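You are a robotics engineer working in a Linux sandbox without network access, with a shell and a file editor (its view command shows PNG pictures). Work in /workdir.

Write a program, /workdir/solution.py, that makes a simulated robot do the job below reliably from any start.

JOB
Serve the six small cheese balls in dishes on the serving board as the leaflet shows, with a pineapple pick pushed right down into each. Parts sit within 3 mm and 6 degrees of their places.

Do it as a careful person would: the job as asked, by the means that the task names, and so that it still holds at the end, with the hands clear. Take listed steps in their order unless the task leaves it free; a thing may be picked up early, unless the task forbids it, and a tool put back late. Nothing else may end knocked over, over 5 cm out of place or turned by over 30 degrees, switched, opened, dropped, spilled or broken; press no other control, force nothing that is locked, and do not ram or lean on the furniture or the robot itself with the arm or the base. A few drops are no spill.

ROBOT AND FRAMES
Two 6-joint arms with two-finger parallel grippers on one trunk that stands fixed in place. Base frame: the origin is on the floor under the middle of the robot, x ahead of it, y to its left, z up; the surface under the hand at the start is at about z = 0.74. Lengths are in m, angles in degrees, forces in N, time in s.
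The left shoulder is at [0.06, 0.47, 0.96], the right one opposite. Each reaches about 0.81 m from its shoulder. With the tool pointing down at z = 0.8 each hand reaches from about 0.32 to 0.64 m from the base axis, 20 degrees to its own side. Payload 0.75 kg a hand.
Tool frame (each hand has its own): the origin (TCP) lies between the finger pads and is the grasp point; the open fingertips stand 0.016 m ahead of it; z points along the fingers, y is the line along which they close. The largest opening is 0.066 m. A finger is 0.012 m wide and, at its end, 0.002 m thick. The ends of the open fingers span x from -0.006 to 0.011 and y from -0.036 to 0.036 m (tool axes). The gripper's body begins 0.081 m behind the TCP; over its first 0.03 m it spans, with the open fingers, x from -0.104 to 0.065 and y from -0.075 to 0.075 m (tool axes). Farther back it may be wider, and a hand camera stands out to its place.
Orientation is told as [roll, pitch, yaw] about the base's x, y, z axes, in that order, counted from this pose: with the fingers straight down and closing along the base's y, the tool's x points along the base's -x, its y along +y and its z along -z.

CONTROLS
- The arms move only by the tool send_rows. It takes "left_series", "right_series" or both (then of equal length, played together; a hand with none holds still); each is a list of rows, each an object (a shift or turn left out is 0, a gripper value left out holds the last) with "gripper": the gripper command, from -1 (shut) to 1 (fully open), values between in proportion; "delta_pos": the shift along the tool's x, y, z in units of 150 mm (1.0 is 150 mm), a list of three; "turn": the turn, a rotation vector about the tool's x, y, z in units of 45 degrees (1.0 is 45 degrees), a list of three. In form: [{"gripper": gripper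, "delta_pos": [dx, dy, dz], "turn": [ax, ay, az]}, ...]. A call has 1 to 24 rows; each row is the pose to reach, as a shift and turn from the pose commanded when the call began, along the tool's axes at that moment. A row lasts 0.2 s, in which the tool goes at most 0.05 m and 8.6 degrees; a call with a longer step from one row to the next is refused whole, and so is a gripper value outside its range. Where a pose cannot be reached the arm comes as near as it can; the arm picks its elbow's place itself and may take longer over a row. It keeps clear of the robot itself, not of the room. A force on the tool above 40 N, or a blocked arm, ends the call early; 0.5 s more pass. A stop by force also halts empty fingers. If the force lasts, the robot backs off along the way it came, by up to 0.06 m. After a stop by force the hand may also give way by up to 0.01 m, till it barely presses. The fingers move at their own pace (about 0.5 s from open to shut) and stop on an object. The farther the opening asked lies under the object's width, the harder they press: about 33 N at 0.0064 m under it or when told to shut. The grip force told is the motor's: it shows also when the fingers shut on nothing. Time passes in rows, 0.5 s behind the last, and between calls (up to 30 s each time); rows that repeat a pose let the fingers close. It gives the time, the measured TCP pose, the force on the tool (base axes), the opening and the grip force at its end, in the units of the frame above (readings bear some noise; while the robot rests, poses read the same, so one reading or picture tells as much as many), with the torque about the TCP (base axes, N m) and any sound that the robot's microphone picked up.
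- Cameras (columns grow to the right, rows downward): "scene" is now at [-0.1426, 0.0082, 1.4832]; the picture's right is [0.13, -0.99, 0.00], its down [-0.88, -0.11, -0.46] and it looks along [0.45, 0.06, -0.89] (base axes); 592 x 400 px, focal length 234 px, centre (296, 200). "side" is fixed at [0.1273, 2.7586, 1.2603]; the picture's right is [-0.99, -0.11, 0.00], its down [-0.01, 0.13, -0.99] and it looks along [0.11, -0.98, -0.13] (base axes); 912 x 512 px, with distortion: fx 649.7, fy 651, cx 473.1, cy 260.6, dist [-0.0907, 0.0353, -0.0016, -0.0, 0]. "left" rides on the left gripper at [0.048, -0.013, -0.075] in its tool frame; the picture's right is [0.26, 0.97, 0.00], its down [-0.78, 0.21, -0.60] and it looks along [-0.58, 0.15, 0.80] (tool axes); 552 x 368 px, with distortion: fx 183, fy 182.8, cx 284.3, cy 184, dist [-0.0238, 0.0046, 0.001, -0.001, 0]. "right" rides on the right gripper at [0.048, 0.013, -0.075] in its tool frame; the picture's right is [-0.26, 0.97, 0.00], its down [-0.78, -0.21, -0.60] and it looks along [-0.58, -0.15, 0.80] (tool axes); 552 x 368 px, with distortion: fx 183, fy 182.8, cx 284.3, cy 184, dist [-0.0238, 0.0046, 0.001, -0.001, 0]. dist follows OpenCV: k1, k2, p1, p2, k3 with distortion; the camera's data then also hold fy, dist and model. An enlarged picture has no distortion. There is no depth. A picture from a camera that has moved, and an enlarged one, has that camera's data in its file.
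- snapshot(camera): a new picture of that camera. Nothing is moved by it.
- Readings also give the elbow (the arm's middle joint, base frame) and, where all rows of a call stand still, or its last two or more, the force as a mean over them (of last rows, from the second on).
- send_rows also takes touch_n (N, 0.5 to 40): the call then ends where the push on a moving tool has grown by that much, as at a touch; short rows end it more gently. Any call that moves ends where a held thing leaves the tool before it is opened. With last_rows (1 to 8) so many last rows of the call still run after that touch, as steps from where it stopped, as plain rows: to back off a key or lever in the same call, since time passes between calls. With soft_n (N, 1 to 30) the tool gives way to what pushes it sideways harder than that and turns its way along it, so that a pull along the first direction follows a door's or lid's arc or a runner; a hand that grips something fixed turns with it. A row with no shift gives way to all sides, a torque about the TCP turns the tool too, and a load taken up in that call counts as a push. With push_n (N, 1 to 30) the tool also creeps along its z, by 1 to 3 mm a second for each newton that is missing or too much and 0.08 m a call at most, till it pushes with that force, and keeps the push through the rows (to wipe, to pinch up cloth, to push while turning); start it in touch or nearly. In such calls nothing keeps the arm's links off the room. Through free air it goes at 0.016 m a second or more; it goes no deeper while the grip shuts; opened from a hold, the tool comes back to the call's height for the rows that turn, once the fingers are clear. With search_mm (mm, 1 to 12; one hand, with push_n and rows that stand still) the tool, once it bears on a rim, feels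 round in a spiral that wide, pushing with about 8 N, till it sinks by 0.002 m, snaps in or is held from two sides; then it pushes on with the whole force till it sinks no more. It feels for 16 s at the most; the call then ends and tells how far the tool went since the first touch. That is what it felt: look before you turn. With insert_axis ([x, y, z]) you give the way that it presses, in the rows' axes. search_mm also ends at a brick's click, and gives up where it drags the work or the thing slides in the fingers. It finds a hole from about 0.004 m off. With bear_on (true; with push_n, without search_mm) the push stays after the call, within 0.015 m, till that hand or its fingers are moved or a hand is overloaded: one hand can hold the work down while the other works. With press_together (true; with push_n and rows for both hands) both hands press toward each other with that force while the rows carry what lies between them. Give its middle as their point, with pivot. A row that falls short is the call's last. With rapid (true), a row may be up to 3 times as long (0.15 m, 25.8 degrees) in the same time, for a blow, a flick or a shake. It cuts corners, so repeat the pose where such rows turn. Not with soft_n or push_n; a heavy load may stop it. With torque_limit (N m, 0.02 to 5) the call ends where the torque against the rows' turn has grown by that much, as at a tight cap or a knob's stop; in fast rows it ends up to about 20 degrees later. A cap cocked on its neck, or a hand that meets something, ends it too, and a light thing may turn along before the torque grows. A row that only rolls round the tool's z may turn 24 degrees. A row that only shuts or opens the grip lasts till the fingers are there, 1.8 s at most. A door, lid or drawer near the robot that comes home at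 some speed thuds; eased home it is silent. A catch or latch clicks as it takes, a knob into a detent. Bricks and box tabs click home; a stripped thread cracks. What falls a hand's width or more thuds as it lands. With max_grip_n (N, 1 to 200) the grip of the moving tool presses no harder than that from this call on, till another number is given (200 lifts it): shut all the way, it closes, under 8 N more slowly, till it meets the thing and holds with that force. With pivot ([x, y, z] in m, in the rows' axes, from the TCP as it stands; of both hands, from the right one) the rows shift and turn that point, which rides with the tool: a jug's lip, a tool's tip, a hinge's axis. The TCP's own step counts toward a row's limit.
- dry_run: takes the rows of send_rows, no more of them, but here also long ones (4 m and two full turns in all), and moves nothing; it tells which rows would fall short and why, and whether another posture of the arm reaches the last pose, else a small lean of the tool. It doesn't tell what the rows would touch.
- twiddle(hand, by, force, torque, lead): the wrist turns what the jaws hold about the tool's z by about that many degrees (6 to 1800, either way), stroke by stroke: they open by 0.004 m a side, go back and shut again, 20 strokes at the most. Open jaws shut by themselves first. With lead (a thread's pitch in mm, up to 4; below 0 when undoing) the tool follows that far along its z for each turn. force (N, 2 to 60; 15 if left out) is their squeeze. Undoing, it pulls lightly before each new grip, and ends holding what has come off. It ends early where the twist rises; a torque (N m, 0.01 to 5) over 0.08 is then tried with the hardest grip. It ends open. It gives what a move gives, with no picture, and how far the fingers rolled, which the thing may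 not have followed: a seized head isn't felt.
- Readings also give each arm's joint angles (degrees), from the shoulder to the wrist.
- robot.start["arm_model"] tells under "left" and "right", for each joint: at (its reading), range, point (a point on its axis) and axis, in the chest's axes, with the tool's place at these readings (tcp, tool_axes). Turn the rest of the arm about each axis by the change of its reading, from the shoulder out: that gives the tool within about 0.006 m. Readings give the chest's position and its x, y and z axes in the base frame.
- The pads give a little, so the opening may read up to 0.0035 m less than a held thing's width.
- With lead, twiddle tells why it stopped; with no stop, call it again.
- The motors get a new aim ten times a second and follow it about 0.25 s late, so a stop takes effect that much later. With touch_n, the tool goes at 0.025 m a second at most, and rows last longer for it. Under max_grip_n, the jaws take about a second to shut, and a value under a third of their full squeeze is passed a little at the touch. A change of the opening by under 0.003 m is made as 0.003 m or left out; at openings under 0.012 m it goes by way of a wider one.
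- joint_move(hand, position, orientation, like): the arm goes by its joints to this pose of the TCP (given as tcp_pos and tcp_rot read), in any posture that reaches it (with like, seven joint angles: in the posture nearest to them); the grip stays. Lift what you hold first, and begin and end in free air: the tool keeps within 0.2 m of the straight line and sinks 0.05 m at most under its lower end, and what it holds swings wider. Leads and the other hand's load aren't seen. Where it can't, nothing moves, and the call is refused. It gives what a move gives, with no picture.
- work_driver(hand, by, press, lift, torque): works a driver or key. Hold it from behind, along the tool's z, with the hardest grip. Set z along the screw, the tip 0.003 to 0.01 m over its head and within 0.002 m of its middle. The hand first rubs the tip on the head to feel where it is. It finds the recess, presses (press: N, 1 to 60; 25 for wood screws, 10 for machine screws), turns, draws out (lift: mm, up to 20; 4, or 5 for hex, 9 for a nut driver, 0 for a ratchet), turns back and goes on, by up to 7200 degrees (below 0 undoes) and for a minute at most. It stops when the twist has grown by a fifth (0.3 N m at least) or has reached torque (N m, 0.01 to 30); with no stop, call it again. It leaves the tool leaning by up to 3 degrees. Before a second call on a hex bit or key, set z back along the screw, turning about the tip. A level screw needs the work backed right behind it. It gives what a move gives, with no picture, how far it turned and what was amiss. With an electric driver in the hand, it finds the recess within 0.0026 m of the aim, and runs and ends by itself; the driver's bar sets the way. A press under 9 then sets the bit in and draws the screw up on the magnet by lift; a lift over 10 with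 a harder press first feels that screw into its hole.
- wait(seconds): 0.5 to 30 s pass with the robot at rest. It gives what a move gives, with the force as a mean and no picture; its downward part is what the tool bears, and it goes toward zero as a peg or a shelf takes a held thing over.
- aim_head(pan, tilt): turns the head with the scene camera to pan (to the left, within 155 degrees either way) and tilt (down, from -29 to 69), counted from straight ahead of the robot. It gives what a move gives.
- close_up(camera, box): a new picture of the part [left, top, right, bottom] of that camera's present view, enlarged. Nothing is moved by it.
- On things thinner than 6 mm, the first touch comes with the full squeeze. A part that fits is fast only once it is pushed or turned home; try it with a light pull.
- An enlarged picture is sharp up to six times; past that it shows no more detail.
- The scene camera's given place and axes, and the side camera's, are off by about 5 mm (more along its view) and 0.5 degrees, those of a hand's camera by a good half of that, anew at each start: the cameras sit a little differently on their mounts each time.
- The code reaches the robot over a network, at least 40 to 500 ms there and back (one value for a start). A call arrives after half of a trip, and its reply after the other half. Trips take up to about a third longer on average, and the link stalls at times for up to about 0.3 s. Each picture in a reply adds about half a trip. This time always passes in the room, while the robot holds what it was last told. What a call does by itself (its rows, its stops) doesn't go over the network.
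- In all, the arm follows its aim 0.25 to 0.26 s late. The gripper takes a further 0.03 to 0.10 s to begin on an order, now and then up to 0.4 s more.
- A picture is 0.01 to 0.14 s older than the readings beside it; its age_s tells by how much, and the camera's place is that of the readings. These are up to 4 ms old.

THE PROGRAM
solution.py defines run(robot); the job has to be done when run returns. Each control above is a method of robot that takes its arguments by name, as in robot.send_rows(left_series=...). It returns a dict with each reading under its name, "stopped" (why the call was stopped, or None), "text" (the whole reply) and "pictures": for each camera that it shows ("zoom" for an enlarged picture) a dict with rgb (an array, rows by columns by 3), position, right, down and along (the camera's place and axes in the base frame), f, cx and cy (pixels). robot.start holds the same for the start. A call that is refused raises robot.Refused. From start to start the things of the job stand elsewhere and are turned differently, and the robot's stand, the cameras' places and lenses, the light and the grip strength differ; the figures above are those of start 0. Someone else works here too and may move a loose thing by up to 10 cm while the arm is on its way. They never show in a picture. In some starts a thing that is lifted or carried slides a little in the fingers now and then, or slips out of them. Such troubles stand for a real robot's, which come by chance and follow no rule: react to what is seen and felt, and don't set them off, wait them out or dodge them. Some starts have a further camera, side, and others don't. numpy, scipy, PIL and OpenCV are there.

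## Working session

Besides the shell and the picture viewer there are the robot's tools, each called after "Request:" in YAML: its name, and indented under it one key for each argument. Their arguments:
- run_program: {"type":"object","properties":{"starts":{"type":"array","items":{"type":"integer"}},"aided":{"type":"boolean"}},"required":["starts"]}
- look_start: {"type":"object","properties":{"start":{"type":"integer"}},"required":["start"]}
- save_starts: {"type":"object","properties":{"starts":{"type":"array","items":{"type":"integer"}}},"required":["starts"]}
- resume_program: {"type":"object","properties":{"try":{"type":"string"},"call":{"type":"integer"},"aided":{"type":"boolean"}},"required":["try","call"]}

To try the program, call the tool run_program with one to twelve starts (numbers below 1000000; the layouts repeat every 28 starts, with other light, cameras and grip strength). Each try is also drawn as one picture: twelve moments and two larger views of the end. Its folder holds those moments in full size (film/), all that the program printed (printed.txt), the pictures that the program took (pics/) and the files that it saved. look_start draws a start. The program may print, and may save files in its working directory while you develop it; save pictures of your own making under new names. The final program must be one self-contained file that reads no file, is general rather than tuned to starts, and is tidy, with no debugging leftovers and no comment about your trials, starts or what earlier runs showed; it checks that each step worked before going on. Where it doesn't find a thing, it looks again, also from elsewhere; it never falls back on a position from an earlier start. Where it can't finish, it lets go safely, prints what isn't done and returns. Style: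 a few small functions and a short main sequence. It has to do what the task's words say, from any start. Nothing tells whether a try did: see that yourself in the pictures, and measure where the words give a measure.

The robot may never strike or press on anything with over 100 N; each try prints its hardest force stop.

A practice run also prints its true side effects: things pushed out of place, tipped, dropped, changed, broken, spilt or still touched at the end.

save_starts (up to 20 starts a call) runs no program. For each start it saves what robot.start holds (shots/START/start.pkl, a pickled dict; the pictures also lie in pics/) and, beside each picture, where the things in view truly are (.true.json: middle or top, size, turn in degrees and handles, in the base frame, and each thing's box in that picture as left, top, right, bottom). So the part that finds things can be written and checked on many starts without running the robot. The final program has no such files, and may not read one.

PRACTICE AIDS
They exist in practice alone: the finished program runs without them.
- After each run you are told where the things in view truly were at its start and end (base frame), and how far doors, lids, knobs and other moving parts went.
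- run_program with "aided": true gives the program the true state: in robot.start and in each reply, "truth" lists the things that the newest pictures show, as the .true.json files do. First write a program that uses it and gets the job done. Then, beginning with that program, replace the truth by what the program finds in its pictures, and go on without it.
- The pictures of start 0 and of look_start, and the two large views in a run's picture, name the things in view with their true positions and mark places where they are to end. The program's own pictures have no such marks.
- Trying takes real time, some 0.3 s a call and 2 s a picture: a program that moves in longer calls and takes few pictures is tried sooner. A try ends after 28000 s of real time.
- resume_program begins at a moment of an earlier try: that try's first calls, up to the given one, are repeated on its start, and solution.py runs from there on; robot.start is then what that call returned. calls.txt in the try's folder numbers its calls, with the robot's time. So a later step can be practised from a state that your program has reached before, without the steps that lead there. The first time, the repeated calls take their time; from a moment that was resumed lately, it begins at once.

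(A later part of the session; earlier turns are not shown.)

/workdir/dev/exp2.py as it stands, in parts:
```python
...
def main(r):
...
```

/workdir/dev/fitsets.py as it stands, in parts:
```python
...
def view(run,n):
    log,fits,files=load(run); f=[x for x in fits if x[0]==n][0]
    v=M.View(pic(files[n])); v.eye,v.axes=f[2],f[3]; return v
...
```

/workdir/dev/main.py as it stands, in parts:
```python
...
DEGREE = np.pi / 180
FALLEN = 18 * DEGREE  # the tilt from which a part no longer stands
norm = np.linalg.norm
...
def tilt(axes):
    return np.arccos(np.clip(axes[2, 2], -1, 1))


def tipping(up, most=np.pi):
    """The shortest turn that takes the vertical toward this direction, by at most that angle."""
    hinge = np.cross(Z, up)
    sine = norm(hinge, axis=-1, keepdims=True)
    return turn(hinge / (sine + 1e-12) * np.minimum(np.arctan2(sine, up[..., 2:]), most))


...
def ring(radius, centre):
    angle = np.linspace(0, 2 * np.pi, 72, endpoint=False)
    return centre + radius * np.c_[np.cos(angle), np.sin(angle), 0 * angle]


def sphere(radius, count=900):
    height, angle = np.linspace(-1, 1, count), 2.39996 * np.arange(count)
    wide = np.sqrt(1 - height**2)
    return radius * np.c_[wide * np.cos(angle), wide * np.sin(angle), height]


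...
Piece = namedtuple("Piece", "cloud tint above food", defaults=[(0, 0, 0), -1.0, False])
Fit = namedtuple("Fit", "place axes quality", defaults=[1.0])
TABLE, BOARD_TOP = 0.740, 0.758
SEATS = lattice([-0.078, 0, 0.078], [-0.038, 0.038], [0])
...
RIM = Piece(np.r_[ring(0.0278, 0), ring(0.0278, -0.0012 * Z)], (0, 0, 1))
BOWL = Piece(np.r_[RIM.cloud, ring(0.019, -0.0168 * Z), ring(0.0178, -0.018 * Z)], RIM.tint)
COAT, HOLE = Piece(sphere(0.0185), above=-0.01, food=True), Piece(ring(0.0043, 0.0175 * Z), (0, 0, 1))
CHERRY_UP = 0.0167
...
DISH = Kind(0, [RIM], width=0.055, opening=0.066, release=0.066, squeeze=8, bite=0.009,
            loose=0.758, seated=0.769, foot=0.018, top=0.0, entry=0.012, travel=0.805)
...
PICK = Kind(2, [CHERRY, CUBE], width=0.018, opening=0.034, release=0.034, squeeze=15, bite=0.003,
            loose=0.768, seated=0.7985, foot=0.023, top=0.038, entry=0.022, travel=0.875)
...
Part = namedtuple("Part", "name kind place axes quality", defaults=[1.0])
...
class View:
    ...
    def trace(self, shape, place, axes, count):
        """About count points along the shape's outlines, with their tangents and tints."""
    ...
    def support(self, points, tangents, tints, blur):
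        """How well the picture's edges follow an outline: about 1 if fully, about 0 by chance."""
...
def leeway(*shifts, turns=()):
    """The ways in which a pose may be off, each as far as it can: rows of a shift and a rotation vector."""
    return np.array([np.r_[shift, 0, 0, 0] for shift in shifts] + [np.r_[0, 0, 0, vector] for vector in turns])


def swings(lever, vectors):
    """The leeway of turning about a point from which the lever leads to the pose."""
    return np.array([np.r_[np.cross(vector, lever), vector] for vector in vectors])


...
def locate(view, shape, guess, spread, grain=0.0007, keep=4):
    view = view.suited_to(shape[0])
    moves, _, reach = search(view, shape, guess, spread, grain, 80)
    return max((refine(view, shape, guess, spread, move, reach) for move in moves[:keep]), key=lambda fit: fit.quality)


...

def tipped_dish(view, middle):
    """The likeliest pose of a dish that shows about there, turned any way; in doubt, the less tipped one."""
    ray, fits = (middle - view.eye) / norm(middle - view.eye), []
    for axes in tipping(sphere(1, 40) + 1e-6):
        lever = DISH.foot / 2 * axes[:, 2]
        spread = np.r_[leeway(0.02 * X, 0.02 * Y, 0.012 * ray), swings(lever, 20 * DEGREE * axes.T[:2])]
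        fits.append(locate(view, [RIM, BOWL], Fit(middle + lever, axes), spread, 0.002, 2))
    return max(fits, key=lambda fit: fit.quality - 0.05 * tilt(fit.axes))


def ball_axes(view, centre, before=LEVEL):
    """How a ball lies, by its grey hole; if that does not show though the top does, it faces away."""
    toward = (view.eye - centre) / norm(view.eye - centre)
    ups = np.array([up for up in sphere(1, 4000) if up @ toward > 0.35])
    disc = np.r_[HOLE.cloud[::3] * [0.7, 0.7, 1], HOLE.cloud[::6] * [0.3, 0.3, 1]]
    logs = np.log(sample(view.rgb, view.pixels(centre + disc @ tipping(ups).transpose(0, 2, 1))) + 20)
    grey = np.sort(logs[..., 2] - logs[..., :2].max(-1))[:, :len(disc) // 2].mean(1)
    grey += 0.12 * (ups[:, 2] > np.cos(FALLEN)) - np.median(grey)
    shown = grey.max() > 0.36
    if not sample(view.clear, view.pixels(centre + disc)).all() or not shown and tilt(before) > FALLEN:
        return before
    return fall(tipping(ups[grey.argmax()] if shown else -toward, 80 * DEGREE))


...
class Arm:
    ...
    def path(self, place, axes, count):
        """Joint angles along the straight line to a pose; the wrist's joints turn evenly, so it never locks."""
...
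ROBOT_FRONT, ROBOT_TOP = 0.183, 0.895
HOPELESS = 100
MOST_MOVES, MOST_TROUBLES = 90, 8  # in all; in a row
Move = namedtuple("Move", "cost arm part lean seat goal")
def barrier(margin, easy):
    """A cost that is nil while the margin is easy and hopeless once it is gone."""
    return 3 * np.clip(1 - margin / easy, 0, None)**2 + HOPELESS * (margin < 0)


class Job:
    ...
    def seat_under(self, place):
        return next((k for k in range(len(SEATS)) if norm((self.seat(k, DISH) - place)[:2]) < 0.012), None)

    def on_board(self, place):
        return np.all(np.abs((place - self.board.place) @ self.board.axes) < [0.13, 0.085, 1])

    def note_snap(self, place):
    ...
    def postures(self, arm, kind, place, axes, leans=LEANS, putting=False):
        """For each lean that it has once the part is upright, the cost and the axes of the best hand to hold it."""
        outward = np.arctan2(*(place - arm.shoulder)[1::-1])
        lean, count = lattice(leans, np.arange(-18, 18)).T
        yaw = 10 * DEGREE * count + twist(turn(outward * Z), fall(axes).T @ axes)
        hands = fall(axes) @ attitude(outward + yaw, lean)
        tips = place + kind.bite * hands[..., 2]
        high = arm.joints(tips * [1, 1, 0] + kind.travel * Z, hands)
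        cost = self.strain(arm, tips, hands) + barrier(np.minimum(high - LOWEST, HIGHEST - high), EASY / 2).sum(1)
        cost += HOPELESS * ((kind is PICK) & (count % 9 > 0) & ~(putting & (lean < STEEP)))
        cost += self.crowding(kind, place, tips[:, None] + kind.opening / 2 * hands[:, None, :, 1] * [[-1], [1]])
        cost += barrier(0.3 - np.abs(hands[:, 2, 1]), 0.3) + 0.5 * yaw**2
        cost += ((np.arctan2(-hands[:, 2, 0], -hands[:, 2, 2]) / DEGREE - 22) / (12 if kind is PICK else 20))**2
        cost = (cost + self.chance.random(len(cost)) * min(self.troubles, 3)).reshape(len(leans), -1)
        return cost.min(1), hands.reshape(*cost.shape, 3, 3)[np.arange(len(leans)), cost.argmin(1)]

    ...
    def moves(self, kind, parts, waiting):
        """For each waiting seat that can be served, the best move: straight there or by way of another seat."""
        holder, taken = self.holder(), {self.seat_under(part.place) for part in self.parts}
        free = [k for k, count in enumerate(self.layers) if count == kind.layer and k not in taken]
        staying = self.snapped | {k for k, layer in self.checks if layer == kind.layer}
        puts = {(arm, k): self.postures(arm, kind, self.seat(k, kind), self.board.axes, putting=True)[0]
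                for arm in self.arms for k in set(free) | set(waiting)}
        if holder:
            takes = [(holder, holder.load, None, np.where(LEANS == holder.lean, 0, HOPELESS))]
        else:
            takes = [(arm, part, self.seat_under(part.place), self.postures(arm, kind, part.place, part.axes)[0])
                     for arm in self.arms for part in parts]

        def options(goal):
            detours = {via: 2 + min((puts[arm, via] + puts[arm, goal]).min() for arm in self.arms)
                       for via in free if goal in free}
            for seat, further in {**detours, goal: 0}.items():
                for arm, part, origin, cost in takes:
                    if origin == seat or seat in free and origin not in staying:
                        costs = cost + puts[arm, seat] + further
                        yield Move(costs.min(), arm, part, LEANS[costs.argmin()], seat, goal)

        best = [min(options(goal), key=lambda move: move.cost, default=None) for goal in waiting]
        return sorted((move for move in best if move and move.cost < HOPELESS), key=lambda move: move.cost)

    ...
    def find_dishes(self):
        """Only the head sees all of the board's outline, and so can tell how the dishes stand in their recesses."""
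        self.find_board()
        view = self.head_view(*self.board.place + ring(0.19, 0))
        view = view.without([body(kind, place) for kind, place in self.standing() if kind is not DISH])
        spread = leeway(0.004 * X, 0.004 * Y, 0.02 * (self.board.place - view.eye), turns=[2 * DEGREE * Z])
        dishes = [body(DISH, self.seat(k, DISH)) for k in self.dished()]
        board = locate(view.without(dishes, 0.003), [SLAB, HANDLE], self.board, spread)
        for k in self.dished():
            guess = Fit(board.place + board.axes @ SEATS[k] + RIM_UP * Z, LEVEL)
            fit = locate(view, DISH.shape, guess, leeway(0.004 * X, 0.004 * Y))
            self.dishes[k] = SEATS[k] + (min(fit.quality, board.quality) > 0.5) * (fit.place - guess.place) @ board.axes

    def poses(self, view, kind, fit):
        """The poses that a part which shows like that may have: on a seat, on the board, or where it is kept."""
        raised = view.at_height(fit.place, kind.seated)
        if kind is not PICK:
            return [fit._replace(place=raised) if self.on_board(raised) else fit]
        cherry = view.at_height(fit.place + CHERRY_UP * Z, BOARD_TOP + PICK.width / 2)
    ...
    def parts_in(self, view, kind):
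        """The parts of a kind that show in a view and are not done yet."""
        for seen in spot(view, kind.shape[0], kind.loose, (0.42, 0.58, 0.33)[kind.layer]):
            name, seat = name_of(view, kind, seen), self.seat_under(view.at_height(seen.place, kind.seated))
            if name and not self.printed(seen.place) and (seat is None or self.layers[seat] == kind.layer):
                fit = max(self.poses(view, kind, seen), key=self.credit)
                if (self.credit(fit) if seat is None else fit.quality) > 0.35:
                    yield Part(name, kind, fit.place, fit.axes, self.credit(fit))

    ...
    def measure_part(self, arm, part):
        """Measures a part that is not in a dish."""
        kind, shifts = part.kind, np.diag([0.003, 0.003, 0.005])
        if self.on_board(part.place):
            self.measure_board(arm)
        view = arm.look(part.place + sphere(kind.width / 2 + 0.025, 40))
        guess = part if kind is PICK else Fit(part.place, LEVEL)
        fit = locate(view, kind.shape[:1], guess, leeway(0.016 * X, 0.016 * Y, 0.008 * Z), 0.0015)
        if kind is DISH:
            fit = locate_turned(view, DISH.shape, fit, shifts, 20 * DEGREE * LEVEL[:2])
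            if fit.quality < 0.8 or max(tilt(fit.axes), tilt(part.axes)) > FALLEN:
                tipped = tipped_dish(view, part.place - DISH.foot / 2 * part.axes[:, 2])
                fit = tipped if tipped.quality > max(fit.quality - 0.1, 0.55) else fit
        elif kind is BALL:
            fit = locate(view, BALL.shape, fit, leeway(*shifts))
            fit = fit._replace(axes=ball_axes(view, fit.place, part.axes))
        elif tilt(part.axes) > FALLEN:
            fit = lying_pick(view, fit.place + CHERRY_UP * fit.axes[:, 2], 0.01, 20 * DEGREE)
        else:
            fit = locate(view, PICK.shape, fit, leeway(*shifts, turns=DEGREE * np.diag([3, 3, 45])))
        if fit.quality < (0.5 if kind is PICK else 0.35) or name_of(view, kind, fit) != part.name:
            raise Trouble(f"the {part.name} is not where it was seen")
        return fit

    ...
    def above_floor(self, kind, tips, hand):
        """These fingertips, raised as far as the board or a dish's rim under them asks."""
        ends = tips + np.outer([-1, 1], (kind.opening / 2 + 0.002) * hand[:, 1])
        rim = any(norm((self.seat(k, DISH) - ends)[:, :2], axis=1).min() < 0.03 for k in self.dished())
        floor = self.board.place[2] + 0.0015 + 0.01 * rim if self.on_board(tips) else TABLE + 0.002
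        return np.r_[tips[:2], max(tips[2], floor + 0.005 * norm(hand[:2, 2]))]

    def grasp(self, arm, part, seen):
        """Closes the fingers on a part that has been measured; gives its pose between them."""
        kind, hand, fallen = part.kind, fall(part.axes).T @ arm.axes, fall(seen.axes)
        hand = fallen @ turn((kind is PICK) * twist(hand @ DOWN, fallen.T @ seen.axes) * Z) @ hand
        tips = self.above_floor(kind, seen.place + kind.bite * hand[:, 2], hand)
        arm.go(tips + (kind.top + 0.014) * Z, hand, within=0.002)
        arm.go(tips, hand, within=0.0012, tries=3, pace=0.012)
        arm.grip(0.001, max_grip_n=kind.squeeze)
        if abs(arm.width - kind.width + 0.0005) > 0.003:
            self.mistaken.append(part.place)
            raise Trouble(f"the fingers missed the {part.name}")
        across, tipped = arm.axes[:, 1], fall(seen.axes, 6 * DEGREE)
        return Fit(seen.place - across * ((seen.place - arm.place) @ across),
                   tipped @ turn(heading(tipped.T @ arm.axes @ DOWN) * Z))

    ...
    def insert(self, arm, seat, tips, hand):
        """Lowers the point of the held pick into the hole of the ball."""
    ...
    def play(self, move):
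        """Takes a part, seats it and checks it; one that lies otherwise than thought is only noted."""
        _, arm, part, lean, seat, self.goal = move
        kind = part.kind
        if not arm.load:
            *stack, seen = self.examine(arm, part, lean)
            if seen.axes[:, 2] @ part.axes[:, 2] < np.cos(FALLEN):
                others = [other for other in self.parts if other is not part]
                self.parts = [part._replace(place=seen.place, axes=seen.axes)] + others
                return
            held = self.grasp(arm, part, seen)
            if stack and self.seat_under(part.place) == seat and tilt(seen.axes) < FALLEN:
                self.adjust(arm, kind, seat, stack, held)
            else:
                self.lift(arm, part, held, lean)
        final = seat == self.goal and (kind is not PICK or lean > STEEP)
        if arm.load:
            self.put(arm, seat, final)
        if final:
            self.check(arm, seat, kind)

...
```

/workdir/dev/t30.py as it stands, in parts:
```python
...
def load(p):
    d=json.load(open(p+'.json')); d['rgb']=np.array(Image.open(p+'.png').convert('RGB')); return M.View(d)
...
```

View /workdir/pics/m.png

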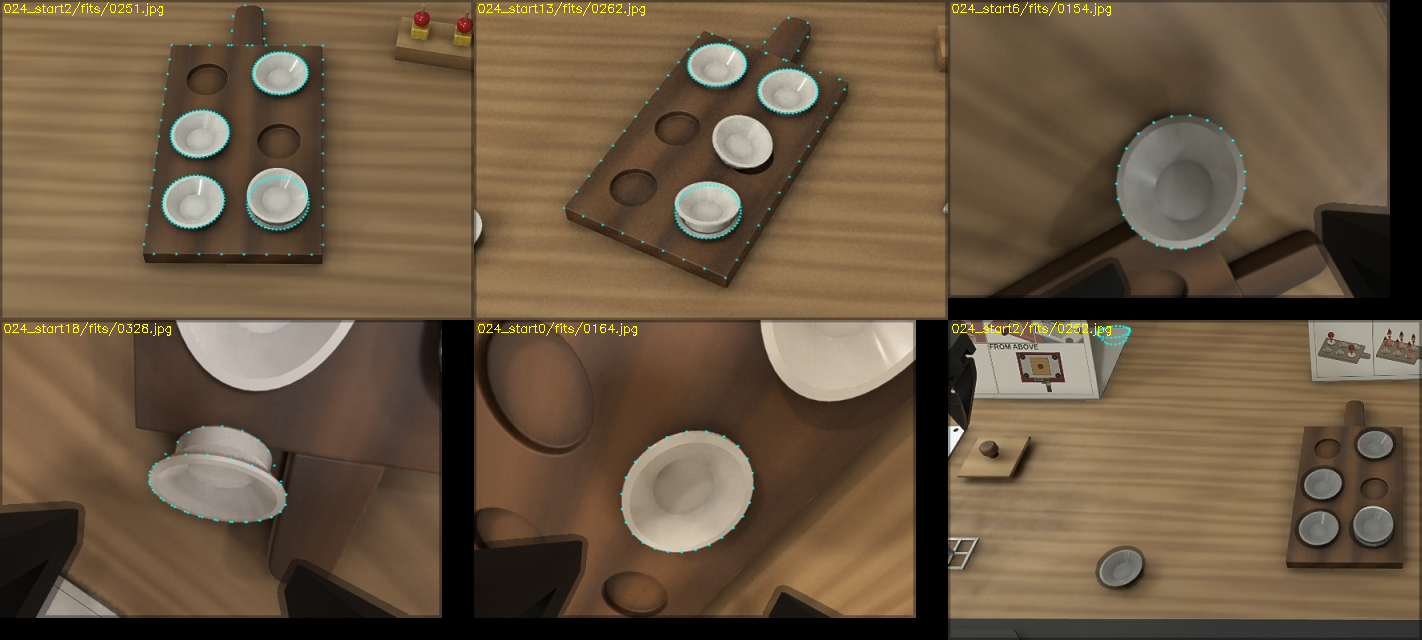

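```bash
cd /workdir; grep -h 'grip 1.0 ->' runs/022_start*/out.txt | awk '{printf "%d\n",$5*2+0.5}' | sort -n | uniq -c | awk '{printf "%.1f:%d ",$2/2,$1}'; echo; cat > dev/t32.py <<'EOF'
import sys,time,glob,pickle,re; sys.path.insert(0,'/workdir/dev')
import numpy as np, main as M
from t30 import load
def pic(run,n):
    """the picture of logged call n"""
    L=pickle.load(open(f'runs/{run}/log.pkl','rb')); k=sum(a=='close_up' for a,_,_ in L[:n])
    return load(sorted(glob.glob(f'runs/{run}/pics/*_zoom.png'))[k-1][:-4])
if __name__=='__main__':
  for run,n,at in (('024_start6',154,[.29,-.018,.76]),('024_start0',164,[.373,.062,.765]),('024_start2',257,[.286,.372,.75])):
    v=pic(run,n); f=M.tipped_dish(v,np.array(at)); print(run,'q%.2f %s t%d'%(f.quality,(f.place*1e3).round(),np.degrees(M.tilt(f.axes))))
    R=[(float(v.support(*v.trace([M.Piece(M.ring(r,-d*M.Z))],f.place,f.axes,80),1.0)),r,d) for r in np.arange(0.011,0.02,0.0005) for d in np.arange(0.006,0.017,0.0005)]
    print('   ',[(round(a,2),round(r*1e3,1),round(d*1e3,1)) for a,r,d in sorted(R)[::-1][:4]])
EOF
python3 dev/t32.py
```

```text
0.0:5 17.0:49 17.5:74 34.5:1 35.0:20 35.5:29 36.0:33 36.5:21 52.5:6 53.0:23 53.5:19 54.0:12 54.5:15 
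024_start6 q0.87 [292. -15. 770.] t49
    [(0.52, np.float64(19.0), np.float64(16.5)), (0.52, np.float64(18.5), np.float64(16.5)), (0.5, np.float64(19.5), np.float64(16.5)), (0.45, np.float64(19.5), np.float64(16.0))]
024_start0 q1.00 [375.  59. 777.] t17
    [(0.62, np.float64(13.5), np.float64(10.0)), (0.59, np.float64(13.5), np.float64(10.5)), (0.57, np.float64(13.5), np.float64(9.5)), (0.55, np.float64(14.0), np.float64(10.0))]
024_start2 q0.99 [293. 362. 756.] t2
    [(0.54, np.float64(13.5), np.float64(10.5)), (0.54, np.float64(13.5), np.float64(10.0)), (0.51, np.float64(13.5), np.float64(11.0)), (0.49, np.float64(13.5), np.float64(9.5))]
```

```bash
cd /workdir; python3 - <<'EOF'
p='dev/main.py'; s=open(p).read()
def rep(a,b):
    global s
    assert s.count(a)==1,(s.count(a),a); s=s.replace(a,b)
rep('''COAT, HOLE = Piece''','''FLOOR, NESTED = Piece(ring(0.0135, -0.01 * Z)), 0.012 * Z  # inside a dish; how much higher one sits in another
COAT, HOLE = Piece''')
a=s.index('def tipped_dish('); b=s.index('def ball_axes(')
s=s[:a]+'''def tipped_dish(view, middle, likely=Z):
    """The pose of a dish that shows about there, turned any way; in doubt, the one that opens the likely way."""
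    ray, fits = (middle - view.eye) / norm(middle - view.eye), []
    for axes in tipping(sphere(1, 40) + 1e-6):
        lever = DISH.foot / 2 * axes[:, 2]
        spread = np.r_[leeway(0.02 * X, 0.02 * Y, 0.012 * ray), swings(lever, 20 * DEGREE * axes.T[:2])]
        fits.append(locate(view, [RIM, BOWL], Fit(middle + lever, axes), spread, 0.002, 2))

    def merit(fit):
        floor = view.support(*view.trace([FLOOR], fit.place, fit.axes, 40), 1.0) * (fit.axes[:, 2] @ ray < -0.7)
        return fit.quality + 0.15 * floor - 0.05 * norm(fit.axes[:, 2] - likely)
    return max(fits, key=merit)


'''+s[b:]
rep('''            if fit.quality < 0.8 or max(tilt(fit.axes), tilt(part.axes)) > FALLEN:
                tipped = tipped_dish(view, part.place - DISH.foot / 2 * part.axes[:, 2])
                fit = tipped if tipped.quality > max(fit.quality - 0.1, 0.55) else fit
''','''            if fit.quality < 0.9 or max(tilt(fit.axes), tilt(part.axes)) > 6 * DEGREE:
                fit = tipped_dish(view, part.place - DISH.foot / 2 * part.axes[:, 2], part.axes[:, 2])
''')
rep('''        if fit.quality < (0.5 if kind is PICK else 0.35) or''','''        if fit.quality < (0.55, 0.35, 0.5)[kind.layer] or''')
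rep('''(0.42, 0.58, 0.33)[kind.layer]''','''(0.6, 0.58, 0.33)[kind.layer]''')
rep('''        return np.all(np.abs((place - self.board.place) @ self.board.axes) < [0.13, 0.085, 1])
''','''        ahead, aside, _ = (place - self.board.place) @ self.board.axes
        return -0.13 < ahead < (0.19 if abs(aside) < 0.025 else 0.13) and abs(aside) < 0.085
''')
rep('''        floor = self.board.place[2] + 0.0015 + 0.01 * rim if self.on_board(tips) else TABLE + 0.002
''','''        raised = self.on_board(tips) or tips[2] > BOARD_TOP - 0.006 and any(map(self.on_board, ends))
        floor = self.board.place[2] + 0.0015 + 0.01 * rim if raised else TABLE + 0.002
''')
rep('''        cost += barrier(0.3 - np.abs(hands[:, 2, 1]), 0.3) + 0.5 * yaw**2
''','''        cost += barrier(0.3 - np.abs(hands[:, 2, 1]), 0.3) + 0.5 * yaw**2
        cost += (kind is DISH) * barrier(SKEW - 0.05 - np.abs(hands[..., 1] @ axes[:, 2]), 0.12)
''')
rep('''HOPELESS = 100
''','''SKEW = 0.2  # the slope of a dish's rim from one finger to the other at which it can no longer be held
HOPELESS = 100
''')
rep('''            if seen.axes[:, 2] @ part.axes[:, 2] < np.cos(FALLEN):
                others = [other for other in self.parts if other is not part]
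                self.parts = [part._replace(place=seen.place, axes=seen.axes)] + others
''','''            skew = kind is DISH and abs(seen.axes[:, 2] @ arm.axes[:, 1]) > SKEW
            if skew or seen.axes[:, 2] @ part.axes[:, 2] < np.cos(FALLEN):
                others = [other for other in self.parts if other is not part]
                self.parts = [part._replace(place=seen.place, axes=seen.axes)] + others
                self.troubles += kind is DISH
''')
rep('''        if abs(arm.width - kind.width + 0.0005) > 0.003:''','''        if abs(arm.width - kind.width + 0.001) > 0.0035:''')
rep('''            self.dishes[k] = SEATS[k] + (min(fit.quality, board.quality) > 0.5) * (fit.place - guess.place) @ board.axes
''','''            self.dishes[k] = SEATS[k] + (min(fit.quality, board.quality) > 0.5) * (fit.place - guess.place) @ board.axes
            if self.layers[k] == 1 and fit.quality < 0.8:
                upper = locate(view, DISH.shape, Fit(guess.place + NESTED, LEVEL),
                               leeway(0.003 * X, 0.003 * Y, turns=15 * DEGREE * LEVEL[:2]))
                if upper.quality > max(fit.quality + 0.15, 0.75):
                    self.parts.append(Part("dish", DISH, self.seat(k, DISH) + NESTED, LEVEL))
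''')
rep('''        """Only the head sees all of the board's outline, and so can tell how the dishes stand in their recesses."""
''','''        """Tells by the board's outline how the dishes stand in their recesses, and if another has fallen into one."""
''')
rep('''            takes = [(arm, part, self.seat_under(part.place), self.postures(arm, kind, part.place, part.axes)[0])
''','''            takes = [(arm, part, self.origin(part), self.postures(arm, kind, part.place, part.axes)[0])
''')
rep('''    def on_board(self, place):''','''    def origin(self, part):
        """The seat on which a part is the next layer, if any."""
        seat = self.seat_under(part.place)
        return seat if seat is not None and self.layers[seat] == part.kind.layer else None

    def on_board(self, place):''')
open(p,'w').write(s)
EOF
awk 'length>120' dev/main.py; cat > dev/t33.py <<'EOF'
import sys,pickle,glob; sys.path.insert(0,'/workdir/dev')
import numpy as np, main as M
from t32 import pic
for run,n,at in [('024_start6',k,[.29,-.018,.76]) for k in (145,154,163,172)]+[('024_start18',328,[.535,.09,.76])]:
    v=pic(run,n); f=M.tipped_dish(v,np.array(at)); print(run,n,'q%.2f %s t%d'%(f.quality,(f.place*1e3).round(),np.degrees(M.tilt(f.axes))))
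for run,n in (('024_start2',251),('024_start13',262)):
    v=pic(run,n)
    for r in pickle.load(open(f'runs/{run}/fits.pkl','rb')):
        if r[0]==n and r[1]=='rim':
            up=M.locate(v,M.DISH.shape,M.Fit(r[4]+M.NESTED,M.LEVEL),M.leeway(0.003*M.X,0.003*M.Y,turns=15*M.DEGREE*M.LEVEL[:2])); print(run,'%.2f %.2f'%(r[-1][2],up.quality),((up.place-r[4])*1e3).round())
EOF
python3 dev/t33.py; ls runs/024_start6/pics/*_zoom.png | wc -l;  python3 -c "
import pickle; L=pickle.load(open('runs/024_start6/log.pkl','rb')); print(sum(a=='close_up' for a,_,_ in L))"
```

```text
024_start6 145 q0.90 [290. -21. 765.] t50
024_start6 154 q0.87 [292. -15. 770.] t49
024_start6 163 q0.98 [290.  -7. 763.] t52
024_start6 172 q0.89 [292. -15. 770.] t49
024_start18 328 q0.93 [539.  86. 762.] t44
024_start2 0.50 0.99 [ 1. -1. 12.]
024_start2 1.00 0.51 [-2. -1. 12.]
024_start2 1.00 0.31 [-2.  0. 12.]
024_start2 1.00 0.11 [-1.  0. 12.]
024_start13 0.60 0.98 [-1. -0. 12.]
024_start13 0.99 0.25 [-2.  1. 12.]
024_start13 0.99 0.19 [-2. -0. 12.]
133
133
```

Request:
run_program:
  starts: [0,2,6,13,18,20,23,26]
  aided: true

```text
start 0: the program ran to its end; ended at 892 s after 387 calls; force stops 0; side effects: none; picture: runs/025_start0/film.png
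truly, at the start (base frame, m): serving board middle [0.341, 0.031, 0.749], turned -96.0 degrees; tasting dish middle [0.263, 0.339, 0.749], turned -157.0 degrees; pecan cheese ball middle [0.304, -0.242, 0.762], turned -88.0 degrees; tasting dish middle [0.313, 0.243, 0.749], turned -76.0 degrees; chive cheese ball middle [0.376, -0.239, 0.762], turned -88.0 degrees; tasting dish middle [0.444, 0.366, 0.749], turned 106.0 degrees; paprika cheese ball middle [0.306, -0.31, 0.762], turned -88.0 degrees; tasting dish middle [0.408, 0.241, 0.749], turned -96.0 degrees; paprika cheese ball middle [0.309, -0.378, 0.762], turned -88.0 degrees; tasting dish middle [0.659, 0.32, 0.749], turned 166.0 degrees; pecan cheese ball middle [0.381, -0.375, 0.762], turned -88.0 degrees; tasting dish middle [0.547, 0.132, 0.749], turned -150.0 degrees; chive cheese ball middle [0.378, -0.307, 0.762], turned -88.0 degrees; pineapple pick middle [0.496, -0.225, 0.775], turned -100.0 degrees; pineapple pick middle [0.488, -0.27, 0.775], turned -100.0 degrees; pineapple pick middle [0.48, -0.314, 0.775], turned -100.0 degrees
truly, at the end (base frame, m): serving board middle [0.345, 0.031, 0.749], turned -95.0 degrees; tasting dish middle [0.304, -0.014, 0.76], turned -142.0 degrees; pecan cheese ball middle [0.304, -0.242, 0.762], turned -88.0 degrees; tasting dish middle [0.377, -0.021, 0.76], turned 118.0 degrees; chive cheese ball middle [0.376, -0.239, 0.762], turned -88.0 degrees; tasting dish middle [0.385, 0.057, 0.76], turned -145.0 degrees; paprika cheese ball middle [0.306, -0.31, 0.762], turned -88.0 degrees; tasting dish middle [0.309, 0.064, 0.76], turned -135.0 degrees; paprika cheese ball middle [0.309, -0.378, 0.762], turned -88.0 degrees; tasting dish middle [0.392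, 0.136, 0.76], turned 121.0 degrees; pecan cheese ball middle [0.381, -0.375, 0.762], turned -88.0 degrees; tasting dish middle [0.316, 0.141, 0.76], turned -135.0 degrees; chive cheese ball middle [0.378, -0.307, 0.762], turned -88.0 degrees; pineapple pick middle [0.496, -0.225, 0.775], turned -100.0 degrees; pineapple pick middle [0.488, -0.27, 0.775], turned -100.0 degrees; pineapple pick middle [0.48, -0.314, 0.775], turned -100.0 degrees

start 2: the program ran to its end; ended at 902 s after 387 calls; force stops 0; side effects: none; picture: runs/025_start2/film.png
truly, at the start (base frame, m): serving board middle [0.45, 0.07, 0.749], turned 0.0 degrees; tasting dish middle [0.286, 0.372, 0.749], turned -61.0 degrees; pecan cheese ball middle [0.327, -0.2, 0.762], turned -91.0 degrees; tasting dish middle [0.288, 0.215, 0.749], turned 163.0 degrees; chive cheese ball middle [0.399, -0.202, 0.762], turned -91.0 degrees; tasting dish middle [0.406, 0.443, 0.749], turned 170.0 degrees; paprika cheese ball middle [0.326, -0.268, 0.762], turned -91.0 degrees; tasting dish middle [0.404, 0.294, 0.749], turned -5.0 degrees; paprika cheese ball middle [0.324, -0.336, 0.762], turned -91.0 degrees; tasting dish middle [0.507, 0.427, 0.749], turned -107.0 degrees; pecan cheese ball middle [0.396, -0.338, 0.762], turned -91.0 degrees; tasting dish middle [0.591, 0.21, 0.749], turned -29.0 degrees; chive cheese ball middle [0.398, -0.27, 0.762], turned -91.0 degrees; pineapple pick middle [0.558, -0.113, 0.775], turned -101.0 degrees; pineapple pick middle [0.549, -0.158, 0.775], turned -101.0 degrees; pineapple pick middle [0.54, -0.202, 0.775], turned -101.0 degrees
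truly, at the end (base frame, m): serving board middle [0.451, 0.071, 0.749], turned 0.0 degrees; tasting dish middle [0.426, -0.019, 0.76], turned -41.0 degrees; pecan cheese ball middle [0.327, -0.2, 0.762], turned -91.0 degrees; tasting dish middle [0.42, 0.033, 0.76], turned -147.0 degrees; chive cheese ball middle [0.399, -0.202, 0.762], turned -91.0 degrees; tasting dish middle [0.499, 0.108, 0.76], turned -87.0 degrees; paprika cheese ball middle [0.326, -0.268, 0.762], turned -91.0 degrees; tasting dish middle [0.498, 0.033, 0.76], turned 25.0 degrees; paprika cheese ball middle [0.324, -0.336, 0.762], turned -91.0 degrees; tasting dish middle [0.42, 0.109, 0.76], turned -125.0 degrees; pecan cheese ball middle [0.396, -0.338, 0.762], turned -91.0 degrees; tasting dish middle [0.343, 0.109, 0.76], turned -27.0 degrees; chive cheese ball middle [0.398, -0.27, 0.762], turned -91.0 degrees; pineapple pick middle [0.558, -0.113, 0.775], turned -101.0 degrees; pineapple pick middle [0.549, -0.158, 0.775], turned -101.0 degrees; pineapple pick middle [0.54, -0.202, 0.775], turned -101.0 degrees

start 6: the program ran to its end; ended at 849 s after 332 calls; force stops 0; side effects: none; picture: runs/025_start6/film.png
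truly, at the start (base frame, m): serving board middle [0.419, 0.028, 0.749], turned 152.0 degrees; tasting dish middle [0.297, 0.417, 0.749], turned -88.0 degrees; pecan cheese ball middle [0.335, -0.169, 0.762], turned -87.0 degrees; tasting dish middle [0.305, 0.322, 0.749], turned 162.0 degrees; chive cheese ball middle [0.406, -0.165, 0.762], turned -87.0 degrees; tasting dish middle [0.45, 0.406, 0.749], turned 33.0 degrees; paprika cheese ball middle [0.339, -0.237, 0.762], turned -87.0 degrees; tasting dish middle [0.386, 0.235, 0.749], turned 84.0 degrees; paprika cheese ball middle [0.343, -0.304, 0.762], turned -87.0 degrees; tasting dish middle [0.579, 0.362, 0.749], turned 45.0 degrees; pecan cheese ball middle [0.414, -0.3, 0.762], turned -87.0 degrees; tasting dish middle [0.496, 0.255, 0.749], turned 40.0 degrees; chive cheese ball middle [0.41, -0.232, 0.762], turned -87.0 degrees; pineapple pick middle [0.513, -0.195, 0.775], turned -72.0 degrees; pineapple pick middle [0.527, -0.237, 0.775], turned -72.0 degrees; pineapple pick middle [0.541, -0.28, 0.775], turned -72.0 degrees
truly, at the end (base frame, m): serving board middle [0.421, 0.027, 0.749], turned 153.0 degrees; tasting dish middle [0.362, 0.015, 0.76], turned 131.0 degrees; pecan cheese ball middle [0.335, -0.169, 0.762], turned -87.0 degrees; tasting dish middle [0.395, 0.083, 0.76], turned -156.0 degrees; chive cheese ball middle [0.406, -0.165, 0.762], turned -87.0 degrees; tasting dish middle [0.465, 0.048, 0.76], turned 126.0 degrees; paprika cheese ball middle [0.339, -0.237, 0.762], turned -87.0 degrees; tasting dish middle [0.292, 0.012, 0.759], turned 16.0 degrees; paprika cheese ball middle [0.343, -0.304, 0.762], turned -87.0 degrees; tasting dish middle [0.499, -0.057, 0.76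], turned -25.0 degrees; pecan cheese ball middle [0.414, -0.3, 0.762], turned -87.0 degrees; tasting dish middle [0.535, 0.01, 0.76], turned 53.0 degrees; chive cheese ball middle [0.41, -0.232, 0.762], turned -87.0 degrees; pineapple pick middle [0.513, -0.195, 0.775], turned -72.0 degrees; pineapple pick middle [0.527, -0.237, 0.775], turned -72.0 degrees; pineapple pick middle [0.541, -0.28, 0.775], turned -72.0 degrees

start 13: the program ran to its end; ended at 882 s after 345 calls; force stops 0; side effects: none; picture: runs/025_start13/film.png
truly, at the start (base frame, m): serving board middle [0.528, 0.038, 0.749], turned -26.0 degrees; tasting dish middle [0.501, 0.329, 0.749], turned 118.0 degrees; pecan cheese ball middle [0.453, -0.197, 0.762], turned -118.0 degrees; tasting dish middle [0.401, 0.274, 0.749], turned -90.0 degrees; chive cheese ball middle [0.517, -0.23, 0.762], turned -118.0 degrees; tasting dish middle [0.553, 0.424, 0.749], turned -89.0 degrees; paprika cheese ball middle [0.421, -0.257, 0.762], turned -118.0 degrees; tasting dish middle [0.584, 0.237, 0.749], turned -177.0 degrees; paprika cheese ball middle [0.389, -0.317, 0.762], turned -118.0 degrees; tasting dish middle [0.608, 0.323, 0.749], turned -92.0 degrees; pecan cheese ball middle [0.453, -0.35, 0.762], turned -118.0 degrees; tasting dish middle [0.719, 0.323, 0.749], turned 9.0 degrees; chive cheese ball middle [0.485, -0.29, 0.762], turned -118.0 degrees; pineapple pick middle [0.635, -0.188, 0.775], turned -89.0 degrees; pineapple pick middle [0.636, -0.233, 0.775], turned -89.0 degrees; pineapple pick middle [0.636, -0.278, 0.775], turned -89.0 degrees
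truly, at the end (base frame, m): serving board middle [0.528, 0.038, 0.749], turned -26.0 degrees; tasting dish middle [0.517, 0.086, 0.76], turned 60.0 degrees; pecan cheese ball middle [0.453, -0.197, 0.762], turned -118.0 degrees; tasting dish middle [0.484, 0.017, 0.76], turned -145.0 degrees; chive cheese ball middle [0.517, -0.23, 0.762], turned -118.0 degrees; tasting dish middle [0.414, 0.05, 0.76], turned 5.0 degrees; paprika cheese ball middle [0.421, -0.257, 0.762], turned -118.0 degrees; tasting dish middle [0.587, 0.052, 0.76], turned 147.0 degrees; paprika cheese ball middle [0.389, -0.317, 0.762], turned -118.0 degrees; tasting dish middle [0.448, 0.12, 0.76], turned -97.0 degrees; pecan cheese ball middle [0.453, -0.35, 0.762], turned -118.0 degrees; tasting dish middle [0.554, -0.018, 0.76], turned -29.0 degrees; chive cheese ball middle [0.485, -0.29, 0.762], turned -118.0 degrees; pineapple pick middle [0.635, -0.188, 0.775], turned -89.0 degrees; pineapple pick middle [0.636, -0.233, 0.775], turned -89.0 degrees; pineapple pick middle [0.636, -0.278, 0.775], turned -89.0 degrees

start 18: the program ran to its end; ended at 788 s after 360 calls; force stops 0; side effects: none; picture: runs/025_start18/film.png
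truly, at the start (base frame, m): serving board middle [0.419, 0.061, 0.749], turned 32.0 degrees; tasting dish middle [0.249, 0.355, 0.749], turned 7.0 degrees; pecan cheese ball middle [0.27, -0.192, 0.762], turned -71.0 degrees; tasting dish middle [0.346, 0.277, 0.749], turned -78.0 degrees; chive cheese ball middle [0.338, -0.168, 0.762], turned -71.0 degrees; tasting dish middle [0.374, 0.421, 0.749], turned 165.0 degrees; paprika cheese ball middle [0.292, -0.256, 0.762], turned -71.0 degrees; tasting dish middle [0.436, 0.301, 0.749], turned -24.0 degrees; paprika cheese ball middle [0.314, -0.321, 0.762], turned -71.0 degrees; tasting dish middle [0.589, 0.389, 0.749], turned 45.0 degrees; pecan cheese ball middle [0.382, -0.297, 0.762], turned -71.0 degrees; tasting dish middle [0.62, 0.275, 0.749], turned -25.0 degrees; chive cheese ball middle [0.36, -0.233, 0.762], turned -71.0 degrees; pineapple pick middle [0.559, -0.134, 0.775], turned -111.0 degrees; pineapple pick middle [0.543, -0.176, 0.775], turned -111.0 degrees; pineapple pick middle [0.527, -0.218, 0.775], turned -111.0 degrees
truly, at the end (base frame, m): serving board middle [0.419, 0.062, 0.749], turned 32.0 degrees; tasting dish middle [0.347, -0.028, 0.76], turned 13.0 degrees; pecan cheese ball middle [0.27, -0.192, 0.762], turned -71.0 degrees; tasting dish middle [0.372, 0.077, 0.76], turned -146.0 degrees; chive cheese ball middle [0.338, -0.168, 0.762], turned -71.0 degrees; tasting dish middle [0.48, 0.057, 0.76], turned 49.0 degrees; paprika cheese ball middle [0.292, -0.256, 0.762], turned -71.0 degrees; tasting dish middle [0.412, 0.014, 0.76], turned -11.0 degrees; paprika cheese ball middle [0.314, -0.321, 0.762], turned -71.0 degrees; tasting dish middle [0.439, 0.119, 0.76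], turned 18.0 degrees; pecan cheese ball middle [0.382, -0.297, 0.762], turned -71.0 degrees; tasting dish middle [0.308, 0.036, 0.76], turned -107.0 degrees; chive cheese ball middle [0.36, -0.233, 0.762], turned -71.0 degrees; pineapple pick middle [0.559, -0.134, 0.775], turned -111.0 degrees; pineapple pick middle [0.543, -0.176, 0.775], turned -111.0 degrees; pineapple pick middle [0.527, -0.218, 0.775], turned -111.0 degrees

start 20: the program ran to its end; ended at 1025 s after 405 calls; force stops 0; side effects: none; picture: runs/025_start20/film.png
truly, at the start (base frame, m): serving board middle [0.486, 0.053, 0.749], turned 133.0 degrees; tasting dish middle [0.366, 0.434, 0.749], turned 146.0 degrees; pecan cheese ball middle [0.367, -0.214, 0.762], turned -92.0 degrees; tasting dish middle [0.375, 0.338, 0.749], turned 171.0 degrees; chive cheese ball middle [0.439, -0.217, 0.762], turned -92.0 degrees; tasting dish middle [0.58, 0.393, 0.749], turned 163.0 degrees; paprika cheese ball middle [0.364, -0.282, 0.762], turned -92.0 degrees; tasting dish middle [0.5, 0.295, 0.749], turned -90.0 degrees; paprika cheese ball middle [0.361, -0.35, 0.762], turned -92.0 degrees; tasting dish middle [0.779, 0.367, 0.749], turned 112.0 degrees; pecan cheese ball middle [0.433, -0.353, 0.762], turned -92.0 degrees; tasting dish middle [0.598, 0.306, 0.749], turned 78.0 degrees; chive cheese ball middle [0.436, -0.285, 0.762], turned -92.0 degrees; pineapple pick middle [0.605, -0.219, 0.775], turned -109.0 degrees; pineapple pick middle [0.591, -0.262, 0.775], turned -109.0 degrees; pineapple pick middle [0.576, -0.304, 0.775], turned -109.0 degrees
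truly, at the end (base frame, m): serving board middle [0.486, 0.053, 0.749], turned 134.0 degrees; tasting dish middle [0.479, 0.114, 0.76], turned 27.0 degrees; pecan cheese ball middle [0.367, -0.214, 0.762], turned -92.0 degrees; tasting dish middle [0.479, 0.004, 0.76], turned -165.0 degrees; chive cheese ball middle [0.439, -0.217, 0.762], turned -92.0 degrees; tasting dish middle [0.589, 0.001, 0.76], turned -179.0 degrees; paprika cheese ball middle [0.364, -0.282, 0.762], turned -92.0 degrees; tasting dish middle [0.533, 0.058, 0.76], turned -167.0 degrees; paprika cheese ball middle [0.361, -0.35, 0.762], turned -92.0 degrees; tasting dish middle [0.424, 0.061, 0.76], turned 149.0 degrees; pecan cheese ball middle [0.433, -0.353, 0.762], turned -92.0 degrees; tasting dish middle [0.533, -0.051, 0.76], turned 39.0 degrees; chive cheese ball middle [0.436, -0.285, 0.762], turned -92.0 degrees; pineapple pick middle [0.605, -0.219, 0.775], turned -109.0 degrees; pineapple pick middle [0.591, -0.262, 0.775], turned -109.0 degrees; pineapple pick middle [0.576, -0.304, 0.775], turned -109.0 degrees

start 23: the program ran to its end; ended at 853 s after 369 calls; force stops 0; side effects: none; picture: runs/025_start23/film.png
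truly, at the start (base frame, m): serving board middle [0.396, 0.028, 0.749], turned 175.0 degrees; tasting dish middle [0.318, 0.458, 0.749], turned 131.0 degrees; pecan cheese ball middle [0.26, -0.234, 0.762], turned -67.0 degrees; tasting dish middle [0.294, 0.185, 0.749], turned -26.0 degrees; chive cheese ball middle [0.326, -0.205, 0.762], turned -67.0 degrees; tasting dish middle [0.368, 0.313, 0.749], turned -104.0 degrees; paprika cheese ball middle [0.287, -0.296, 0.762], turned -67.0 degrees; tasting dish middle [0.449, 0.195, 0.749], turned 36.0 degrees; paprika cheese ball middle [0.314, -0.358, 0.762], turned -67.0 degrees; tasting dish middle [0.608, 0.398, 0.749], turned -65.0 degrees; pecan cheese ball middle [0.38, -0.33, 0.762], turned -67.0 degrees; tasting dish middle [0.556, 0.216, 0.749], turned -165.0 degrees; chive cheese ball middle [0.353, -0.267, 0.762], turned -67.0 degrees; pineapple pick middle [0.523, -0.216, 0.775], turned -99.0 degrees; pineapple pick middle [0.516, -0.26, 0.775], turned -99.0 degrees; pineapple pick middle [0.508, -0.305, 0.775], turned -99.0 degrees
truly, at the end (base frame, m): serving board middle [0.396, 0.028, 0.749], turned 175.0 degrees; tasting dish middle [0.422, -0.012, 0.76], turned -32.0 degrees; pecan cheese ball middle [0.26, -0.234, 0.762], turned -67.0 degrees; tasting dish middle [0.429, 0.063, 0.76], turned 117.0 degrees; chive cheese ball middle [0.326, -0.205, 0.762], turned -67.0 degrees; tasting dish middle [0.506, 0.055, 0.76], turned 19.0 degrees; paprika cheese ball middle [0.287, -0.296, 0.762], turned -67.0 degrees; tasting dish middle [0.344, -0.004, 0.76], turned 5.0 degrees; paprika cheese ball middle [0.314, -0.358, 0.762], turned -67.0 degrees; tasting dish middle [0.351, 0.071,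 0.76], turned -118.0 degrees; pecan cheese ball middle [0.38, -0.33, 0.762], turned -67.0 degrees; tasting dish middle [0.5, -0.019, 0.76], turned -171.0 degrees; chive cheese ball middle [0.353, -0.267, 0.762], turned -67.0 degrees; pineapple pick middle [0.523, -0.216, 0.775], turned -99.0 degrees; pineapple pick middle [0.516, -0.26, 0.775], turned -99.0 degrees; pineapple pick middle [0.508, -0.305, 0.775], turned -99.0 degrees

start 26: the program ran to its end; ended at 1216 s after 406 calls; force stops 0; side effects: none; picture: runs/025_start26/film.png
truly, at the start (base frame, m): serving board middle [0.346, 0.022, 0.749], turned -179.0 degrees; tasting dish middle [0.239, 0.406, 0.749], turned 114.0 degrees; pecan cheese ball middle [0.249, -0.284, 0.762], turned -67.0 degrees; tasting dish middle [0.218, 0.18, 0.749], turned 145.0 degrees; chive cheese ball middle [0.315, -0.255, 0.762], turned -67.0 degrees; tasting dish middle [0.342, 0.392, 0.749], turned -43.0 degrees; paprika cheese ball middle [0.276, -0.346, 0.762], turned -67.0 degrees; tasting dish middle [0.326, 0.231, 0.749], turned -56.0 degrees; paprika cheese ball middle [0.302, -0.409, 0.762], turned -67.0 degrees; tasting dish middle [0.493, 0.386, 0.749], turned -51.0 degrees; pecan cheese ball middle [0.368, -0.381, 0.762], turned -67.0 degrees; tasting dish middle [0.461, 0.206, 0.749], turned -126.0 degrees; chive cheese ball middle [0.342, -0.318, 0.762], turned -67.0 degrees; pineapple pick middle [0.489, -0.107, 0.775], turned -93.0 degrees; pineapple pick middle [0.487, -0.152, 0.775], turned -93.0 degrees; pineapple pick middle [0.484, -0.197, 0.775], turned -93.0 degrees
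truly, at the end (base frame, m): serving board middle [0.347, 0.021, 0.749], turned -179.0 degrees; tasting dish middle [0.239, 0.406, 0.749], turned 114.0 degrees; pecan cheese ball middle [0.249, -0.284, 0.762], turned -67.0 degrees; tasting dish middle [0.218, 0.18, 0.749], turned 145.0 degrees; chive cheese ball middle [0.315, -0.255, 0.762], turned -67.0 degrees; tasting dish middle [0.224, 0.066, 0.749], turned -118.0 degrees; paprika cheese ball middle [0.276, -0.346, 0.762], turned -67.0 degrees; tasting dish middle [0.376, 0.06, 0.76], turned -17.0 degrees; paprika cheese ball middle [0.302, -0.409, 0.762], turned -67.0 degrees; tasting dish middle [0.299, -0.017, 0.76], turned -84.0 degrees; pecan cheese ball middle [0.368, -0.381, 0.762], turned -67.0 degrees; tasting dish middle [0.298, 0.057, 0.76], turned -176.0 degrees; chive cheese ball middle [0.342, -0.318, 0.762], turned -67.0 degrees; pineapple pick middle [0.489, -0.107, 0.775], turned -93.0 degrees; pineapple pick middle [0.487, -0.152, 0.775], turned -93.0 degrees; pineapple pick middle [0.484, -0.197, 0.775], turned -93.0 degrees
```

```bash
cd /workdir; for s in 0 2 6 13 18 20 23 26; do echo "== $s"; grep -E '^DROP|^Trouble|END|Not done|All six|Traceback' runs/025_start$s/out.txt | grep -v 'on purpose' | sed -E 's/ +/ /g; s/\.[0-9]?//g; s/at \[[^]]*\] //' | uniq -c | cut -c6-90; done
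```

```text
== 0
 1 DROP 116 -> [357 46 767] tilt 0 board [18 14 9]
 1 DROP 139 -> [295 21 767] tilt 0 board [ 48 -45 9]
 1 DROP 162 -> [395 83 767] tilt 0 board [-24 49 9]
 1 DROP 214 -> [264 -41 767] tilt 0 board [112 -70 9]
 1 DROP 238 -> [350 40 767] tilt 0 board [25 7 10]
 1 DROP 260 -> [284 103 773] tilt 20 board [-33 -64 14]
 1 DROP 281 -> [434 68 760] tilt 54 board [-12 89 2]
 1 All six are served
 1 END calls 387 sim 891 real 877
== 2
 1 Trouble: the fingers missed the dish
 1 DROP 178 -> [445 26 767] tilt 0 board [ 26 -47 9]
 1 DROP 201 -> [342 33 772] tilt 5 board [-78 -43 14]
 1 DROP 222 -> [303 165 759] tilt 47 board [-117 91 1]
 1 DROP 243 -> [381 105 778] tilt 0 board [-39 30 20]
 1 DROP 265 -> [330 22 767] tilt 0 board [-89 -53 9]
 1 DROP 305 -> [426 -20 760] tilt 51 board [ 7 -94 2]
 1 DROP 327 -> [281 111 758] tilt 40 board [-139 36 0]
 1 All six are served
 1 END calls 387 sim 901 real 951
== 6
 1 DROP 133 -> [283 -9 757] tilt 34 board [134 88 -1]
 1 DROP 225 -> [430 -84 758] tilt 39 board [-31 85 0]
 1 DROP 251 -> [ 475 -110 758] tilt 35 board [-83 87 0]
 1 DROP 274 -> [427 -19 772] tilt 3 board [ 2 30 14]
 1 DROP 298 -> [291 12 759] tilt 45 board [136 66 1]
 1 All six are served
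 1 END calls 332 sim 849 real 862
== 13
 1 DROP 114 -> [442 123 764] tilt 13 board [-90 38 5]
 1 DROP 135 -> [508 22 767] tilt 0 board [ 15 -23 9]
 1 DROP 156 -> [418 77 767] tilt 0 board [-91 -14 8]
 1 DROP 200 -> [478 165 759] tilt 42 board [-77 91 1]
 1 DROP 250 -> [414 51 772] tilt 3 board [-81 -39 14]
 1 DROP 290 -> [518 41 772] tilt 19 board [16 -1 14]
 1 Trouble: the hand does not get there
 1 All six are served
 1 END calls 345 sim 882 real 894
== 18
 1 Trouble: the dish is not where it was seen
 1 DROP 180 -> [300 100 758] tilt 35 board [-54 86 -0]
 1 DROP 259 -> [349 -29 760] tilt 0 board [-82 -50 3]
 1 DROP 282 -> [558 83 749] tilt 0 board [154 -69 -9]
 1 DROP 304 -> [337 -47 767] tilt 0 board [-103 -60 9]
 1 DROP 326 -> [464 9 767] tilt 0 board [ 34 -80 9]
 1 All six are served
 1 END calls 360 sim 787 real 819
== 20
 2 Trouble: stopped in row 7 (left hand): the held thing left the tool; the commanded
 1 DROP 196 -> [479 114 760] tilt 0 board [ 79 -47 2]
 1 DROP 219 -> [518 152 759] tilt 44 board [ 79 -100 1]
 1 DROP 241 -> [503 86 767] tilt 0 board [ 42 -44 9]
 1 DROP 310 -> [445 142 767] tilt 0 board [123 -42 8]
 1 DROP 331 -> [492 125 766] tilt 20 board [ 78 -62 8]
 1 DROP 377 -> [383 60 767] tilt 0 board [105 62 8]
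 1 All six are served
 1 END calls 405 sim 1024 real 942
== 23
 1 DROP 115 -> [297 -30 767] tilt 0 board [107 66 9]
 1 DROP 163 -> [472 48 767] tilt 0 board [-58 -29 9]
 1 Trouble: stopped in row 6 (left hand): the held thing left the tool; the commanded
 2 Trouble: stopped in row 7 (left hand): the held thing left the tool; the commanded
 1 DROP 266 -> [447 27 773] tilt 23 board [-36 -4 15]
 1 DROP 339 -> [332 10 778] tilt 0 board [77 22 19]
 1 All six are served
 1 END calls 369 sim 852 real 827
== 26
 1 DROP 114 -> [297 27 778] tilt 0 board [ 75 -11 20]
 1 DROP 136 -> [262 -27 774] tilt 26 board [110 44 16]
 1 DROP 229 -> [298 58 760] tilt 0 board [ 76 -40 1]
 8 Trouble: the hand does not get there
 1 Not done: dish on 3 seats, and what follows
 1 END calls 406 sim 1215 real 1317
```

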